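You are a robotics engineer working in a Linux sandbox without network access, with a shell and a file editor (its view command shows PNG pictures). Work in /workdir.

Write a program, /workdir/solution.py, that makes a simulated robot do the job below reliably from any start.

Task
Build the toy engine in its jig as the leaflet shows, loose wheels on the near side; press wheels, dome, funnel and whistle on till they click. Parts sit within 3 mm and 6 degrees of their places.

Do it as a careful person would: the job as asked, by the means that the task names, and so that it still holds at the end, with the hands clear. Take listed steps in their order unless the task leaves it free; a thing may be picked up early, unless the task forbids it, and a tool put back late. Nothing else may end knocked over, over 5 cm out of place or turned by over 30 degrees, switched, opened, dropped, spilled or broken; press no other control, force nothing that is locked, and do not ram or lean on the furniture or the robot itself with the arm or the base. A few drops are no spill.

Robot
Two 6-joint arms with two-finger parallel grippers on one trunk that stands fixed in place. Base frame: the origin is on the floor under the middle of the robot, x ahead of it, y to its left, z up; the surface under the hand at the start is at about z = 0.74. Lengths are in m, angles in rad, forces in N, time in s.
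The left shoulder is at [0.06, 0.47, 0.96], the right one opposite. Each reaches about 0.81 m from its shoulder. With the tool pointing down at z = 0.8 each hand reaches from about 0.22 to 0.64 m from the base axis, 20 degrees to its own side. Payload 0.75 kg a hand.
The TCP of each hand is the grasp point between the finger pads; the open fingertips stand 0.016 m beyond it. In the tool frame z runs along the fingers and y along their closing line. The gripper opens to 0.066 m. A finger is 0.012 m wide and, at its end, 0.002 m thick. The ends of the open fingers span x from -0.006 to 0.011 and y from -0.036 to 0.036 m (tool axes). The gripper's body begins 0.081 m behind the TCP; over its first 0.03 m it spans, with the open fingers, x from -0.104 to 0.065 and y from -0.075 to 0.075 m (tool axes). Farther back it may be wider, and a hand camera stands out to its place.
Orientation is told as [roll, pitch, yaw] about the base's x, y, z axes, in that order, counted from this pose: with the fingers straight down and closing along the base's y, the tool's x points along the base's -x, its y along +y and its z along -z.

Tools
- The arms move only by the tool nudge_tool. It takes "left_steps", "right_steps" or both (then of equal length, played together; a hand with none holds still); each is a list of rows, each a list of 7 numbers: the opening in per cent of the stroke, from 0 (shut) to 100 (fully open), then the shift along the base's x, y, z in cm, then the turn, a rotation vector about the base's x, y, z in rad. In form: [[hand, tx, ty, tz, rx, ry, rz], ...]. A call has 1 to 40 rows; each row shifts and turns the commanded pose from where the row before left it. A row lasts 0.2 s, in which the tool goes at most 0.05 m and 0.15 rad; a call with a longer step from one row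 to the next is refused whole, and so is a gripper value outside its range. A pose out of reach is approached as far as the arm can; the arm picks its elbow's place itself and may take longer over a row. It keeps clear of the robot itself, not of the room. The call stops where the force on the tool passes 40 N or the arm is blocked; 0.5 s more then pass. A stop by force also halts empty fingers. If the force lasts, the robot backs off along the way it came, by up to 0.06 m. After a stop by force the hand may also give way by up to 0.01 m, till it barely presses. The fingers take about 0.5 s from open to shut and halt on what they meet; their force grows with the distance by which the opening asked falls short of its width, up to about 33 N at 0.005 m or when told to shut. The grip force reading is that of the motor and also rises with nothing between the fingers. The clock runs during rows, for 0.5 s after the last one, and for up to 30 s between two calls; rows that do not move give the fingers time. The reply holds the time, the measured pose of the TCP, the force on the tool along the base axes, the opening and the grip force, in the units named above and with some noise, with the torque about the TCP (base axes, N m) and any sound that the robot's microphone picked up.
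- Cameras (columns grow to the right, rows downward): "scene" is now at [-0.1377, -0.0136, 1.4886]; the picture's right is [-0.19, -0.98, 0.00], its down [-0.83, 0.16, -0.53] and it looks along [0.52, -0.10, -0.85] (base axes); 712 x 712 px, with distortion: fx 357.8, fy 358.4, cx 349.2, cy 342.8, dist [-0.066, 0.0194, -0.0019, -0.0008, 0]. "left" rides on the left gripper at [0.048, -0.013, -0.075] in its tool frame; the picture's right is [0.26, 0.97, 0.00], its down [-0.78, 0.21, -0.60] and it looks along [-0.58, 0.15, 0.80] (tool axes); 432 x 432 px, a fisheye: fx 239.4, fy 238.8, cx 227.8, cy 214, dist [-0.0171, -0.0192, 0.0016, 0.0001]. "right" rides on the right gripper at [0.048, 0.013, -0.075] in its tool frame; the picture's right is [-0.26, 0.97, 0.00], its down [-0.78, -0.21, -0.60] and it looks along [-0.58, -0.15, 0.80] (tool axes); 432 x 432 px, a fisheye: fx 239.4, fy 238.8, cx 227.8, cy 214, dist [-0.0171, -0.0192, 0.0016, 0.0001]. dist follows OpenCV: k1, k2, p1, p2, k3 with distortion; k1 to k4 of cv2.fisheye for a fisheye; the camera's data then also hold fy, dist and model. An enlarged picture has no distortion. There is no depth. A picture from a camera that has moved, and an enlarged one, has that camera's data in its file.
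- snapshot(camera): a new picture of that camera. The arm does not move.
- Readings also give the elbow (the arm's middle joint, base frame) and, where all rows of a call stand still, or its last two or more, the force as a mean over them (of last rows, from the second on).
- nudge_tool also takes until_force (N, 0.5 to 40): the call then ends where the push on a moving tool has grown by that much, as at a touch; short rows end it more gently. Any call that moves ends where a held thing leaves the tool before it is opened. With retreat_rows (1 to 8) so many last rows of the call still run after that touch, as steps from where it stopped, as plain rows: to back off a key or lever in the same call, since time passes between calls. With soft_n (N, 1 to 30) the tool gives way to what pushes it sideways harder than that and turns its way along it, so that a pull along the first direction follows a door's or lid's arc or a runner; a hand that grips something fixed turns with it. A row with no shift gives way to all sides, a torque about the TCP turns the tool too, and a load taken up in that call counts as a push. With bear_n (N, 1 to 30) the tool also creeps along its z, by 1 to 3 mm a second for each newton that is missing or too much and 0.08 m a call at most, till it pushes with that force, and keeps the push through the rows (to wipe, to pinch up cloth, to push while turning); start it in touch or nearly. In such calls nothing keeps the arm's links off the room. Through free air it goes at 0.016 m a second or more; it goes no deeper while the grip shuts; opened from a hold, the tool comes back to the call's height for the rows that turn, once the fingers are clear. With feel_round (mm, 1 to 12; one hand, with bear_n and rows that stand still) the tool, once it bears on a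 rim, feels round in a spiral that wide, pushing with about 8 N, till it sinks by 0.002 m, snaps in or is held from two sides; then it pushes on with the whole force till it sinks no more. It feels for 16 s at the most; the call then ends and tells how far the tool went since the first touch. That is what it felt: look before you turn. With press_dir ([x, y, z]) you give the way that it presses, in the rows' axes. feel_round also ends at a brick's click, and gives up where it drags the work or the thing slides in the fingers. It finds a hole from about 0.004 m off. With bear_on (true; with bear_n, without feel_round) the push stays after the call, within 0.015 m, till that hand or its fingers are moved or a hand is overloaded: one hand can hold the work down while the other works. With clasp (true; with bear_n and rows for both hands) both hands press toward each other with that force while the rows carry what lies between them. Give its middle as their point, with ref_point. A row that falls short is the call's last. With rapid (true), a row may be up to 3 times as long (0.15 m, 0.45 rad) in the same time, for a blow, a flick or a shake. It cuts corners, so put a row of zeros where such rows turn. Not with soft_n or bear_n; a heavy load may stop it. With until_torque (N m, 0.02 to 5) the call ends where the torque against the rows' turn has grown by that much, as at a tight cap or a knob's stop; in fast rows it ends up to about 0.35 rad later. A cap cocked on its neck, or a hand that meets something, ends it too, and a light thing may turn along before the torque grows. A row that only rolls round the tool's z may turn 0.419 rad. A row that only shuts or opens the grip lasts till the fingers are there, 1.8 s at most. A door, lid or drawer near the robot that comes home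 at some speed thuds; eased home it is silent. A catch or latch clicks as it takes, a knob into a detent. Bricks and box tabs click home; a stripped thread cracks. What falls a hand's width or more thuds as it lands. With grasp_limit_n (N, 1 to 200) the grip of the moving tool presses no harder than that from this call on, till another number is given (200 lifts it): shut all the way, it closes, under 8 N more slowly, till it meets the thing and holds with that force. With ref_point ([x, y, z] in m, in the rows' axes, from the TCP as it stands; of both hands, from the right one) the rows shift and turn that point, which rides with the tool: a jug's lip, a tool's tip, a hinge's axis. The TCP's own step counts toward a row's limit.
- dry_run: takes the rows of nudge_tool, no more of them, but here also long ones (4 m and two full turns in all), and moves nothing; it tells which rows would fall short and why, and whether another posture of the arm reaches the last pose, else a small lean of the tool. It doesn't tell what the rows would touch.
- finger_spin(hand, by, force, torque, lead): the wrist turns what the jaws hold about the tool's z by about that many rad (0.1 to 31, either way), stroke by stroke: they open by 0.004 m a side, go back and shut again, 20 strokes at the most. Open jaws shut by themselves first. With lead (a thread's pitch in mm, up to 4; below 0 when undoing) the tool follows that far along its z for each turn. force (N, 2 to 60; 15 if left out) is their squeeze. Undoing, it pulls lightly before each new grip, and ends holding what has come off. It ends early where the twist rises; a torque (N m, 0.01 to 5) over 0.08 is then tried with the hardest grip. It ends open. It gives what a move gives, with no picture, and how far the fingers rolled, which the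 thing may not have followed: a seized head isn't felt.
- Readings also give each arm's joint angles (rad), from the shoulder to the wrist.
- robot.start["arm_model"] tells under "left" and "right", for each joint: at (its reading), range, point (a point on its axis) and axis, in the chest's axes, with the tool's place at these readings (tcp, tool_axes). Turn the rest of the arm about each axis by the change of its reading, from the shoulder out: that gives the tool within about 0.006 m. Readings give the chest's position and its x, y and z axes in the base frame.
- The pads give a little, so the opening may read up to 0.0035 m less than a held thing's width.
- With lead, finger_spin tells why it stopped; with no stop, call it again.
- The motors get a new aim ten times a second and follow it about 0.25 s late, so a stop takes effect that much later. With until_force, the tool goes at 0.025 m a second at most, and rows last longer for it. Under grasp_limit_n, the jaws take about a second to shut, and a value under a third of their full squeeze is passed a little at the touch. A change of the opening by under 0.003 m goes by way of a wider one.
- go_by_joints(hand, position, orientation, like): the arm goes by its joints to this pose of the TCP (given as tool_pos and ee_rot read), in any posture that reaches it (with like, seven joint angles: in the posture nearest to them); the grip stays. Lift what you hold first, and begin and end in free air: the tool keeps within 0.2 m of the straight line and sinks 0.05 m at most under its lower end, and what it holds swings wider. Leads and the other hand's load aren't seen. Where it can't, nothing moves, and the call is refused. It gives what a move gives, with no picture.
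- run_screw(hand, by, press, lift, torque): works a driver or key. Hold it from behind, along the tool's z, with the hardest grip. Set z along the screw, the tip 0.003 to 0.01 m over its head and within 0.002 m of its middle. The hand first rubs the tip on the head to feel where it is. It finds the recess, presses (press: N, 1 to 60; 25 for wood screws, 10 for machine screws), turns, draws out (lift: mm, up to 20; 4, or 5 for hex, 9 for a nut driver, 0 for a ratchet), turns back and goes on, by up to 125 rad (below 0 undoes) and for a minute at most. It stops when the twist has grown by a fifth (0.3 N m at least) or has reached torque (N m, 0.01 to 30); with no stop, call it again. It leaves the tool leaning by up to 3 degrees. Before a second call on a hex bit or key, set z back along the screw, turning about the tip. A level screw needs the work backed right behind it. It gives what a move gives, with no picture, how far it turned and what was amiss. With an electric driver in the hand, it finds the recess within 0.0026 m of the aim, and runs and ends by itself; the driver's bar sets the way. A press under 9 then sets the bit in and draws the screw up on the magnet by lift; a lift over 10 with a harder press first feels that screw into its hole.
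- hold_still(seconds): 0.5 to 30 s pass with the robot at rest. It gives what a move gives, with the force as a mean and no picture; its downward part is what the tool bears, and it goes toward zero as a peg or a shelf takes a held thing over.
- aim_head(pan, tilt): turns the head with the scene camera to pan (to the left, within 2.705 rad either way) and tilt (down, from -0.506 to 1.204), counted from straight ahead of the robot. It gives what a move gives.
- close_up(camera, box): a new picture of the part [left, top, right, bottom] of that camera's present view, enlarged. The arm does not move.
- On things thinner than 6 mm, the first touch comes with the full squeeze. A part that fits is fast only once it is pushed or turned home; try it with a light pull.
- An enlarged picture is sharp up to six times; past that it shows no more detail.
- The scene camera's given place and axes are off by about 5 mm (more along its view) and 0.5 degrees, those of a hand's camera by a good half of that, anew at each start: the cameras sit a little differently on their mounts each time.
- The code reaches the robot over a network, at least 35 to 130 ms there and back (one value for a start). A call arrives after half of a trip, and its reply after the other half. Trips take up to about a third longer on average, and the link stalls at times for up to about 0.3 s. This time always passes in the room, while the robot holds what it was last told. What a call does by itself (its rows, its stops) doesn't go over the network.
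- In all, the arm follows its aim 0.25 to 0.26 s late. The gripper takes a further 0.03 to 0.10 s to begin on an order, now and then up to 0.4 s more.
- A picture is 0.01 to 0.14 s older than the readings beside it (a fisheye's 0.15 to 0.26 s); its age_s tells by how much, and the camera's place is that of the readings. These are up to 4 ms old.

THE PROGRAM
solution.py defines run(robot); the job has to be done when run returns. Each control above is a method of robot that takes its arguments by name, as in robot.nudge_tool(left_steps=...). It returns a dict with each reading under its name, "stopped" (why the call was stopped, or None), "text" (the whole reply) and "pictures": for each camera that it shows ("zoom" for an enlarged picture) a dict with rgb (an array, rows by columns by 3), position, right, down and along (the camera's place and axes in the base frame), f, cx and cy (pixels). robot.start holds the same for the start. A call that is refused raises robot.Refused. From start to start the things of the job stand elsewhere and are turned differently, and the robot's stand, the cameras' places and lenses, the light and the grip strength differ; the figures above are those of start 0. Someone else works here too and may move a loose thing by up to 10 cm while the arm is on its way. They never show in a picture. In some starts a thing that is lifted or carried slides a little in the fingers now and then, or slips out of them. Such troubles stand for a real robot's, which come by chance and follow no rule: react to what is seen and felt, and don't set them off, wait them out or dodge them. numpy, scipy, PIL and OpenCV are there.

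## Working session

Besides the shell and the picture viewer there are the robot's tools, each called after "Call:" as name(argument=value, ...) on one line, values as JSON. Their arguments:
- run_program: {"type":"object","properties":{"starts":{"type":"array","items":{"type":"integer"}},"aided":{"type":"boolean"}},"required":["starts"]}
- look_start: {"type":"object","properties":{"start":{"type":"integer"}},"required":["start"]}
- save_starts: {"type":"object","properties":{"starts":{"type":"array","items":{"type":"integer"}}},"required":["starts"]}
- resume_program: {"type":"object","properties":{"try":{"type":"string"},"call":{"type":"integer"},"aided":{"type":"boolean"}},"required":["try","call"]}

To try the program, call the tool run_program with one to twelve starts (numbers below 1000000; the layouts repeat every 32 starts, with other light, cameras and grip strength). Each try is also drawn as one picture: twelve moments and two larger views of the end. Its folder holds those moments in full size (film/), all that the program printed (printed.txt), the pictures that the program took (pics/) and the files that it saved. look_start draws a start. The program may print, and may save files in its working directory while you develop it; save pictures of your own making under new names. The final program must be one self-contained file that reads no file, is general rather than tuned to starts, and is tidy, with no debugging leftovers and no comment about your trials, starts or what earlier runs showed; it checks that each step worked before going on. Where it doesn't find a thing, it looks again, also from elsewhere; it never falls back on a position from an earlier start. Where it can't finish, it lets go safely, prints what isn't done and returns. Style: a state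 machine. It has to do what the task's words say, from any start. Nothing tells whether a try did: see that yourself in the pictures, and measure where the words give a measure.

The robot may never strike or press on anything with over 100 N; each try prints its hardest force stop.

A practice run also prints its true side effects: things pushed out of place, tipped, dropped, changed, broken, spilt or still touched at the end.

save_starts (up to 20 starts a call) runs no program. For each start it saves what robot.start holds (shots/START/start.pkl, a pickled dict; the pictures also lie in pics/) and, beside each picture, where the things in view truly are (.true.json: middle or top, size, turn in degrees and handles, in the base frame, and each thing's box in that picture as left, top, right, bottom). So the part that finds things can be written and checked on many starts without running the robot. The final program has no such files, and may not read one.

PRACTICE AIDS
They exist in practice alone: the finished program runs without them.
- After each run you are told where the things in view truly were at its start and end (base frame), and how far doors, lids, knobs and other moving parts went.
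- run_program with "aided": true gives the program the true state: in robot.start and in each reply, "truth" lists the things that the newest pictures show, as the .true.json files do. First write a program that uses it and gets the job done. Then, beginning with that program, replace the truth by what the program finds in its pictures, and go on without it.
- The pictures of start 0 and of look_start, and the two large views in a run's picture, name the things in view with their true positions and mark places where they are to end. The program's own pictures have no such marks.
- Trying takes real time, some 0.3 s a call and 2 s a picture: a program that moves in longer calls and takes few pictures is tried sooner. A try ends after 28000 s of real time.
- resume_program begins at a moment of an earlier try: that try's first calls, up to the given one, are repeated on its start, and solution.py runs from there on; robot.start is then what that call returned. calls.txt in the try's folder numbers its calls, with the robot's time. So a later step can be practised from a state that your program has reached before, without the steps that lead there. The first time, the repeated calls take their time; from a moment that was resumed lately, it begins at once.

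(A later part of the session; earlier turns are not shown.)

```bash
cd /workdir && ls && wc -l src/*.py dev/*.py && cat src/a_math.py src/b_shape.py src/c_parts.py
```

```text
dev
pics
runs
shots
solution.py
src
start0
tmp
    89 src/a_math.py
   150 src/b_shape.py
   157 src/c_parts.py
   277 src/d_vision.py
   272 src/e_arm.py
   157 src/f_world.py
   174 src/g_plan.py
   193 src/h_skills.py
     9 dev/an5.py
    12 dev/an6.py
    10 dev/an7.py
    73 dev/base0.py
     5 dev/build.py
    49 dev/col.py
    13 dev/col2.py
    11 dev/col3.py
     6 dev/col4.py
    61 dev/dbg.py
    24 dev/det.py
    13 dev/det2.py
    12 dev/e1.py
    24 dev/e10.py
    26 dev/e11.py
    12 dev/e12.py
     9 dev/e13.py
    11 dev/e14.py
    14 dev/e15.py
    13 dev/e16.py
    20 dev/e17.py
    12 dev/e18.py
    19 dev/e19.py
    17 dev/e2.py
    29 dev/e3.py
    22 dev/e4.py
    22 dev/e5.py
    27 dev/e6.py
    22 dev/e7.py
     6 dev/e8.py
    27 dev/e9.py
    36 dev/fitjig.py
    20 dev/fr.py
    20 dev/fr2.py
    21 dev/fr3.py
    18 dev/kin.py
    51 dev/kin2.py
    17 dev/kin3.py
    22 dev/kin4.py
    35 dev/lib.py
    77 dev/meas.py
    29 dev/mfing.py
    26 dev/mfing2.py
    22 dev/mfing3.py
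    14 dev/mfing4.py
    26 dev/mjig.py
    17 dev/mont.py
    44 dev/mparts.py
    35 dev/plan_test.py
   197 dev/sk.py
    34 dev/tip.py
  2860 total
"""Builds the wooden toy engine in its jig, in the order of the leaflet.

The head camera finds the jig and the parts. Every grasp and every fitting is then steered by the
camera on the hand, which matches the outlines of the jig, the parts and its own fingers.
Lengths are in metres unless a table says millimetres; poses are 4 x 4 matrices.
"""
import functools
import itertools
from collections import Counter

import cv2
import numpy as np
from scipy.spatial import ConvexHull, cKDTree
from scipy.spatial.distance import cdist

MM = 1e-3
DEG = np.pi / 180
X, Y, Z = np.eye(3)
HANDS = ("left", "right")


# ----------------------------------------------------------------------------- poses

def unit(v):
    v = np.asarray(v, float)
    return v / np.maximum(np.linalg.norm(v, axis=-1, keepdims=True), 1e-12)


def rot(vector):
    return cv2.Rodrigues(np.asarray(vector, float))[0]


def rotvec(matrix):
    sine = 0.5 * np.array([matrix[2, 1] - matrix[1, 2], matrix[0, 2] - matrix[2, 0], matrix[1, 0] - matrix[0, 1]])
    angle = np.arctan2(np.linalg.norm(sine), 0.5 * (np.trace(matrix) - 1))
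    if angle > 3.1:
        return cv2.Rodrigues(np.ascontiguousarray(matrix))[0].ravel()
    return unit(sine) * angle


def turn_between(a, b):
    """The shortest rotation vector that takes direction a to direction b."""
    axis = np.cross(a, b)
    return unit(axis) * np.arctan2(np.linalg.norm(axis), np.dot(a, b))


def pose(position=(0, 0, 0), rotation=None):
    out = np.eye(4)
    out[:3, 3] = position
    if rotation is not None:
        out[:3, :3] = rotation
    return out


def inv(p):
    return pose(-p[:3, :3].T @ p[:3, 3], p[:3, :3].T)


def apply(p, points):
    return np.asarray(points) @ p[:3, :3].T + p[:3, 3]


def shifted(p, shift):
    return pose(p[:3, 3] + shift, p[:3, :3])


def motion(step, pivot):
    """The rigid motion that turns by step[3:] about the pivot and then shifts by step[:3]."""
    turn = rot(step[3:])
    return pose(pivot - turn @ pivot + step[:3], turn)


def difference(a, b):
    """The shift and rotation vector that lead from pose b to pose a."""
    return np.r_[a[:3, 3] - b[:3, 3], rotvec(a[:3, :3] @ b[:3, :3].T)]


def stepped(p, step):
    return motion(step, p[:3, 3]) @ p


def norm(v):
    return float(np.linalg.norm(v))


def wrap(angle):
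    return (angle + np.pi) % (2 * np.pi) - np.pi


# ----------------------------------------------------------------------------- shapes

SMOOTH, RIDGE, VALLEY = range(3)


class Shape:
    """Edges for matching with a picture, and convex solids for hiding and for collisions.

    The building methods take millimetres."""

    def __init__(self):
        self.ends, self.normals, self.kinds = np.zeros((0, 2, 3)), np.zeros((0, 2, 3)), np.zeros(0, int)
        self.solids, self.corners, self.cloud = [], [], np.zeros((0, 3))

    def mesh(self, vertices, faces):
        vertices = np.asarray(vertices, float) * MM
        sides, rows = {}, []
        for face in faces:
            loop = vertices[face]
            normal = np.cross(loop - loop[0], np.roll(loop, -1, 0) - loop[0]).sum(0)
            if norm(normal) > 1e-12:
                for a, b in zip(face, face[1:] + face[:1]):
                    sides[a, b] = unit(normal)
        for (a, b), left in sides.items():
            right = sides.get((b, a))
            if a < b and right is not None and left @ right < 0.9999:
                convex = np.cross(left, right) @ (vertices[b] - vertices[a]) > 0
                if left @ right < 0.9:
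                    rows.append((a, b, left, right, RIDGE if convex else VALLEY))
                elif convex:
                    rows.append((a, b, left, right, SMOOTH))
        self.ends = np.r_[self.ends, [vertices[[r[0], r[1]]] for r in rows]]
        self.normals = np.r_[self.normals, [r[2:4] for r in rows]]
        self.kinds = np.r_[self.kinds, [r[4] for r in rows]]
        return self

    def solid(self, points):
        points = np.asarray(points, float).reshape(-1, 3) * MM
        hull = ConvexHull(points)
        self.solids.append(np.unique(hull.equations.round(6), axis=0))
        self.corners.append(points[hull.vertices])
        spacing = max(4 * MM, np.ptp(points, axis=0).max() / 25)
        cloud = np.concatenate([points[hull.vertices]] + [np.linspace(a, b, int(norm(b - a) / spacing) + 2) for face in points[hull.simplices]
                                                          for a, b in itertools.combinations(face, 2)])
        self.cloud = np.r_[self.cloud, cloud[np.unique((cloud / spacing).round(), axis=0, return_index=True)[1]], points[hull.vertices]]
        return self

    def box(self, x, y, z):
        return self.solid(list(itertools.product(x, y, z)))

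    def keep_edges(self, kept):
        self.ends, self.normals, self.kinds = self.ends[kept], self.normals[kept], self.kinds[kept]

    def loft(self, rings, solid=True):
        """Joins rings of points, each counter-clockwise as seen from the last one."""
        n = len(rings[0])
        faces = [list(range(n))[::-1], [(len(rings) - 1) * n + i for i in range(n)]]
        for k, i in itertools.product(range(len(rings) - 1), range(n)):
            faces.append([k * n + i, k * n + (i + 1) % n, (k + 1) * n + (i + 1) % n, (k + 1) * n + i])
        self.mesh(np.concatenate(rings), faces)
        return self.solid(rings) if solid else self

    def slab(self, x, y, z, corner=0.0, bevel=0.0):
        """A box over the given ranges, with cut upright corners and bevelled top and bottom edges."""
        def ring(height, inset):
            (x0, x1), (y0, y1) = (x[0] + inset, x[1] - inset), (y[0] + inset, y[1] - inset)
            c = corner - 0.586 * inset
            if corner == 0:
                return np.array([(x0, y0, height), (x1, y0, height), (x1, y1, height), (x0, y1, height)])
            return np.array([(a, b, height) for a, b in ((x0 + c, y0), (x1 - c, y0), (x1, y0 + c), (x1, y1 - c),
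                                                         (x1 - c, y1), (x0 + c, y1), (x0, y1 - c), (x0, y0 + c))])
        levels = [(z[0], bevel), (z[0] + bevel, 0), (z[1] - bevel, 0), (z[1], bevel)] if bevel else zip(z, (0, 0))
        return self.loft([ring(*level) for level in levels])

    def prism(self, outline, x, solid=True):
        """An outline in (y, z), counter-clockwise, drawn out over a range of x."""
        return self.loft([np.array([(end, a, b) for a, b in outline]) for end in x], solid)

    def lathe(self, profile, at=(0, 0), pieces=None):
        """A profile of (radius, z) from the bottom up; pieces are the index ranges of its convex parts."""
        self.loft([circle(radius, height, at, 36) for radius, height in profile], solid=False)
        for first, last in pieces or [(0, len(profile) - 1)]:
            self.solid([circle(radius, height, at, 16) for radius, height in profile[first:last + 1]])
        return self

    def mark(self, loop, normal):
        """A closed line on a flat face: the rim of a hole or of a painted spot."""
        loop = np.asarray(loop, float) * MM
        self.ends = np.r_[self.ends, np.stack([loop, np.roll(loop, -1, 0)], 1)]
        self.normals = np.r_[self.normals, np.tile(normal, (len(loop), 2, 1))]
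        self.kinds = np.r_[self.kinds, [RIDGE] * len(loop)]
        return self

    def holes(self, radius, places, bottom, top):
        for at in places:
            self.mark(circle(radius, top, at), Z).mark(circle(radius, bottom, at), -Z)
        return self


def circle(radius, height, at=(0, 0), count=24):
    angles = np.arange(count) * 2 * np.pi / count
    return np.c_[at[0] + radius * np.cos(angles), at[1] + radius * np.sin(angles), np.full(count, height)]


class Body:
    """A shape at a pose."""

    def __init__(self, shape, place, colour=None):
        self.shape, self.pose, self.colour = shape, place, colour

    def hides(self, eye, points, skin=0.25 * MM):
        """Which of the points the body hides from the eye."""
        back = inv(self.pose)
        eye, points = apply(back, eye), apply(back, points)
        rays = points - eye
        directions, hidden = unit(rays), np.zeros(len(points), bool)
        for planes, corners in zip(self.shape.solids, self.shape.corners):
            centre = corners.mean(0)
            miss = np.linalg.norm(np.cross(directions, centre - eye), axis=1)
            near = np.flatnonzero(~hidden & (miss < np.linalg.norm(corners - centre, axis=1).max()))
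            if len(near):
                height = planes[:, :3] @ eye + planes[:, 3] + skin
                slope = rays[near] @ planes[:, :3].T
                crossing = -height / np.where(np.abs(slope) < 1e-12, 1e-12, slope)
                enter = np.where(slope < 0, crossing, 0).max(1)
                leave = np.where(slope >= 0, crossing, 1).min(1)
                hidden[near] = np.maximum(enter, 0) < np.minimum(leave, 1)
        return hidden


class Cluster:
    """The solids of some bodies with points on their edges, for measuring distances."""

    def __init__(self, bodies):
        self.planes = [planes @ inv(body.pose) for body in bodies for planes in body.shape.solids]
        corners = [apply(body.pose, corners) for body in bodies for corners in body.shape.corners]
        self.centres = np.array([(points.min(0) + points.max(0)) / 2 for points in corners])
        self.radii = np.array([np.linalg.norm(points - centre, axis=1).max() for points, centre in zip(corners, self.centres)])
        self.points = np.concatenate([apply(body.pose, body.shape.cloud) for body in bodies])

    def distance(self, points, limit):
        near = cdist(self.centres, points) < self.radii[:, None] + limit
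        return min([limit] + [(points[near[k]] @ self.planes[k][:, :3].T + self.planes[k][:, 3]).max(1).min()
                              for k in np.flatnonzero(near.any(1))])

    def clearance(self, other, place, limit):
        """The distance, up to the limit, to another cluster that is put at a pose."""
        return other.distance(apply(inv(place), self.points), self.distance(apply(place, other.points), limit))


# ----------------------------------------------------------------------------- the engine's parts

TABLE = 0.74
SLOTS = (52, 0, -52)
AXLE_HEIGHT = 33


def jig_shape():
    """The jig with the chassis in it. The engine runs along y, with the tall peg at the plus end."""
    outline = [(-119, 22), (119, 22), (119, 38), (102, 38), (102, 58)]
    for y in SLOTS:
        outline += [(y + 8, 58), (y + 8, 39), (y + 5.5, 39), (y + 5.5, 28),
                    (y - 5.5, 28), (y - 5.5, 39), (y - 8, 39), (y - 8, 58)]
    shape = Shape().prism(outline + [(-102, 58), (-102, 38), (-119, 38)], (-20, 20), solid=False)
    shape.slab((-20, 20), (-119, 119), (0, 22)).box((-20, 20), (-119, 119), (22, 28))
    for lower, upper in (((-119, -57.5), (-102, -60)), ((-46.5, -5.5), (-44, -8)),
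                         ((5.5, 46.5), (8, 44)), ((57.5, 119), (60, 102))):
        shape.box((-20, 20), lower, (27, 38)).box((-20, 20), upper, (37, 58))
    for y, top in ((78, 154), (26, 97.6), (-26, 122.2), (-78, 122.2)):
        shape.lathe([(5, 57), (5, top - 2.2), (3.5, top)], (0, y))
    for end in (1, -1):
        shape.lathe([(3.9, 37), (3.9, 51), (2.6, 53)], (0, end * 110.5))
        shape.slab((-30.1, 30.1), sorted((end * 120, end * 150)), (0, 31)).mark(circle(2.9, 31.3, (0, end * 135.3)), Z)
        for side in (1, -1):
            shape.slab(sorted((side * 21, side * 30.1)), sorted((end * 95, end * 119)), (0, 31))
    return shape


def drum_shape(length, holes):
    """A lying cylinder, flat at the top and the bottom."""
    angles = np.linspace(-1, 1, 9) * np.arcsin(22 / 25)
    side = 25 * np.c_[np.cos(angles), np.sin(angles)]
    return Shape().prism(np.r_[side, -side] + (0, 22), (-length / 2, length / 2)).holes(5.5, holes, 0, 44)


def cab_shape():
    shape = Shape().slab((-26, 26), (-26, 26), (0, 66), corner=2).holes(5.5, [(0, 0)], 0, 66)
    window = circle(11.2, 26, (0, 46.5))[:, [2, 0, 1]]
    for quarter in range(4):
        turn = rot(Z * quarter * np.pi / 2)
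        shape.mark(window @ turn.T, turn @ X)
    return shape


def wheel_shape():
    return Shape().lathe([(20, 0), (22, 2), (22, 10), (20, 12)])


class Kind:
    """A kind of part, as it stands upright on the origin.

    turns: in how many turns about z it looks the same (0 for round parts); flips: whether also upside down.
    grips: (point between the pads, closing direction, width, how far the fingertips pass the point), in mm.
    sides: the directions that can point down once it has fallen over."""

    def __init__(self, name, pieces, turns, flips, grips, sides=()):
        self.name, self.pieces, self.round, self.flips = name, pieces, turns == 0, flips
        self.colour = pieces[0][1]
        self.corners = np.concatenate([corners for shape, _ in pieces for corners in shape.corners])
        self.height = self.corners[:, 2].max()
        self.middle = Z * self.height / 2
        self.turns = turns or 24
        self.symmetries = np.array([pose(rotation=rot(Z * 2 * np.pi * k / self.turns)) for k in range(self.turns)])
        if flips:
            self.symmetries = np.r_[self.symmetries, self.symmetries @ pose(Z * self.height, rot(X * np.pi))]
        self.grips = [(np.array(point) * MM, closing, width * MM, depth * MM) for point, closing, width, depth in grips]
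        self.rests = [np.eye(4)] + [self.resting(pose(rotation=rot(turn_between(unit(side + 1e-6 * X), -Z)))) for side in sides]

    def resting(self, place):
        """The same turn, with the middle above the origin and the lowest point on it."""
        return shifted(place, -np.r_[apply(place, self.middle)[:2], apply(place, self.corners)[:, 2].min()])

    def bodies(self, place):
        return [Body(shape, place, colour) for shape, colour in self.pieces]


AXLE = Kind("axle", [(wheel_shape(), "red"),
                     (Shape().lathe([(5, 11), (5, 54), (4, 54.01), (4, 65), (3, 66)], pieces=[(0, 1), (2, 4)]), "wood")],
            0, False, [((0, 0, 45), Y, 10, 5), ((0, 0, 62.5), Y, 8, 4)])
WHEEL = Kind("wheel", [(wheel_shape().holes(9.5, [(0, 0)], 0, 12).holes(5, [(0, 0)], 0, 12), "red")],
             0, True, [((0, 0, 6.5), Y, 44, 4), ((0, 0, 8.5), Y, 44, 4)])
KEEPER = Kind("keeper", [(Shape().slab((-7.4, 7.4), (-19.8, 19.8), (0, 18.8), corner=0.6, bevel=0.6), "walnut")],
              2, True, [((0, 0, 13), Y, 40, 2), ((0, 0, 9), X, 15, 3)])
BEAM = Kind("buffer beam", [(Shape().slab((-8, 8), (-29, 29), (0, 19.6), corner=1.5).holes(4.4, [(0, 0)], 0, 19.6), "yellow")],
            2, True, [((0, 0, 10), Y, 58, 3), ((0, 0, 10), X, 16, 3)])
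PLATE = Kind("footplate", [(Shape().slab((-120, 120), (-29, 29), (0, 10), corner=3)
                            .holes(5.5, [(x, 0) for x in (-78, -26, 26, 78)], 0, 10), "walnut")],
             2, True, [((0, 0, 5.5), Y, 58, 3), ((0, 0, 7.5), Y, 58, 3)])
BOILER = Kind("boiler", [(drum_shape(102, [(-26, 0), (26, 0)]), "green")], 2, True, [((0, 0, 22), Y, 50, 10)])
SMOKEBOX = Kind("smokebox", [(drum_shape(52, [(0, 0)]), "black")], 2, True,
                [((0, 0, 22), Y, 50, 10), ((0, 0, 26), X, 52, 3)])
CAB = Kind("cab", [(cab_shape(), "blue")], 4, False, [((0, 0, 46), Y, 52, 3)])
ROOF = Kind("roof", [(Shape().lathe([(29, 0), (29, 6), (12, 10)]).holes(5.5, [(0, 0)], 0, 10), "white")],
            0, False, [((0, 0, 4.5), Y, 58, 3), ((0, 0, 6.5), Y, 58, 3)])
WHISTLE = Kind("whistle", [(Shape().lathe([(9.8, 0), (9.8, 13), (5, 15), (5, 19), (7.5, 21), (7.5, 22), (3, 27)],
                                          pieces=[(0, 2), (3, 6)]), "red")],
               0, False, [((0, 0, 7), Y, 20, 4), ((0, 0, 9), Y, 20, 4)])
DOME = Kind("dome", [(Shape().lathe([(14, 0), (14, 12), (13.2, 15.5), (11.6, 18.7), (9.2, 21.4), (5, 23.4), (1, 24)]), "yellow")],
            0, False, [((0, 0, 7), Y, 28, 4), ((0, 0, 9), Y, 28, 4)])
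FUNNEL = Kind("funnel", [(Shape().lathe([(11.5, 0), (11.2, 11), (10, 24), (16.8, 38), (16.8, 42)],
                                        pieces=[(0, 2), (2, 4)]), "black")],
              0, False, [((0, 0, 39), Y, 34, 5)])


class Step:
    """One part's place in the jig's frame, in mm. It is guided from travel above that place to short of it."""

    def __init__(self, kind, position, turn, travel, short=0):
        self.kind, self.place = kind, pose(np.array(position) * MM, rot(turn * np.pi / 2))
        self.travel, self.short, self.entry = travel * MM, short * MM, -X if kind is WHEEL else Z


STEPS = ([Step(AXLE, (32, y, AXLE_HEIGHT), -Y, 30) for y in SLOTS]
         + [Step(WHEEL, (-22, y, AXLE_HEIGHT), -Y, 12) for y in SLOTS]
         + [Step(KEEPER, (0, y, 39), Z, 19, short=7) for y in SLOTS]
         + [Step(BEAM, (0, y, 38), Z, 20) for y in (110.5, -110.5)]
         + [Step(PLATE, (0, 0, 58), Z, 96), Step(BOILER, (0, 0, 68), Z, 55), Step(SMOKEBOX, (0, -78, 68), Z, 55),
            Step(CAB, (0, 78, 68), Z, 86), Step(ROOF, (0, 78, 134), Z, 20), Step(WHISTLE, (0, 78, 144), Z, 10),
            Step(DOME, (0, -26, 112), Z, 11), Step(FUNNEL, (0, -78, 112), Z, 11)])

JIG = jig_shape()
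LEAFLET = Shape().loft([np.array([(lean, -210, z), (back, -210, z), (back, 210, z), (lean, 210, z)])
                        for lean, back, z in ((0, 170, 0), (160, 170, 255))])
STAND = Shape().box((-400, 185), (-700, 700), (600, 840))


# ----------------------------------------------------------------------------- the hand's shape

FULL_GAP = 0.066
PAD_MIDDLE, FINGERTIP = 3.4 * MM, 15.5 * MM


def finger_shape(side):
    """One finger, with the end of its pad at y = 0. The pads lean together toward the tips."""
    levels = [(-74, -22, 18, 8, 31), (-50, -27, 29, 6.5, 30), (-30, -18.7, 17.4, 4.84, 22.2), (15.5, -1.6, 8.5, 0, 1.45)]
    rings = [np.array([(x0, side * y0, z), (x1, side * y0, z), (x1, side * y1, z), (x0, side * y1, z)])[::side]
             for z, x0, x1, y0, y1 in levels]
    shape = Shape().loft(rings[2:])
    shape.keep_edges(shape.ends[:, :, 2].max(1) > 0)
    return shape.solid(rings[1:3]).solid(rings[:2])


def palm_shape():
    """The rail, the two camera housings and the wrist."""
    shape = Shape().box((-24, 22), (-75, 75), (-103, -73)).box((20, 66), (-25, 25), (-94, -72))
    shape.solid([(x, y, z) for y in (-23, 23) for x, z in ((-20, -100), (-63, -112), (-103, -95), (-113, -118), (-74, -138), (-20, -138))])
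    return shape.box((-24, 24), (-34, 34), (-230, -100))


FINGERS = {side: finger_shape(side) for side in (1, -1)}
PALM = palm_shape()


def finger_bodies(tool, gap):
    return [Body(shape, tool @ pose(Y * side * gap / 2), "black") for side, shape in FINGERS.items()]
```

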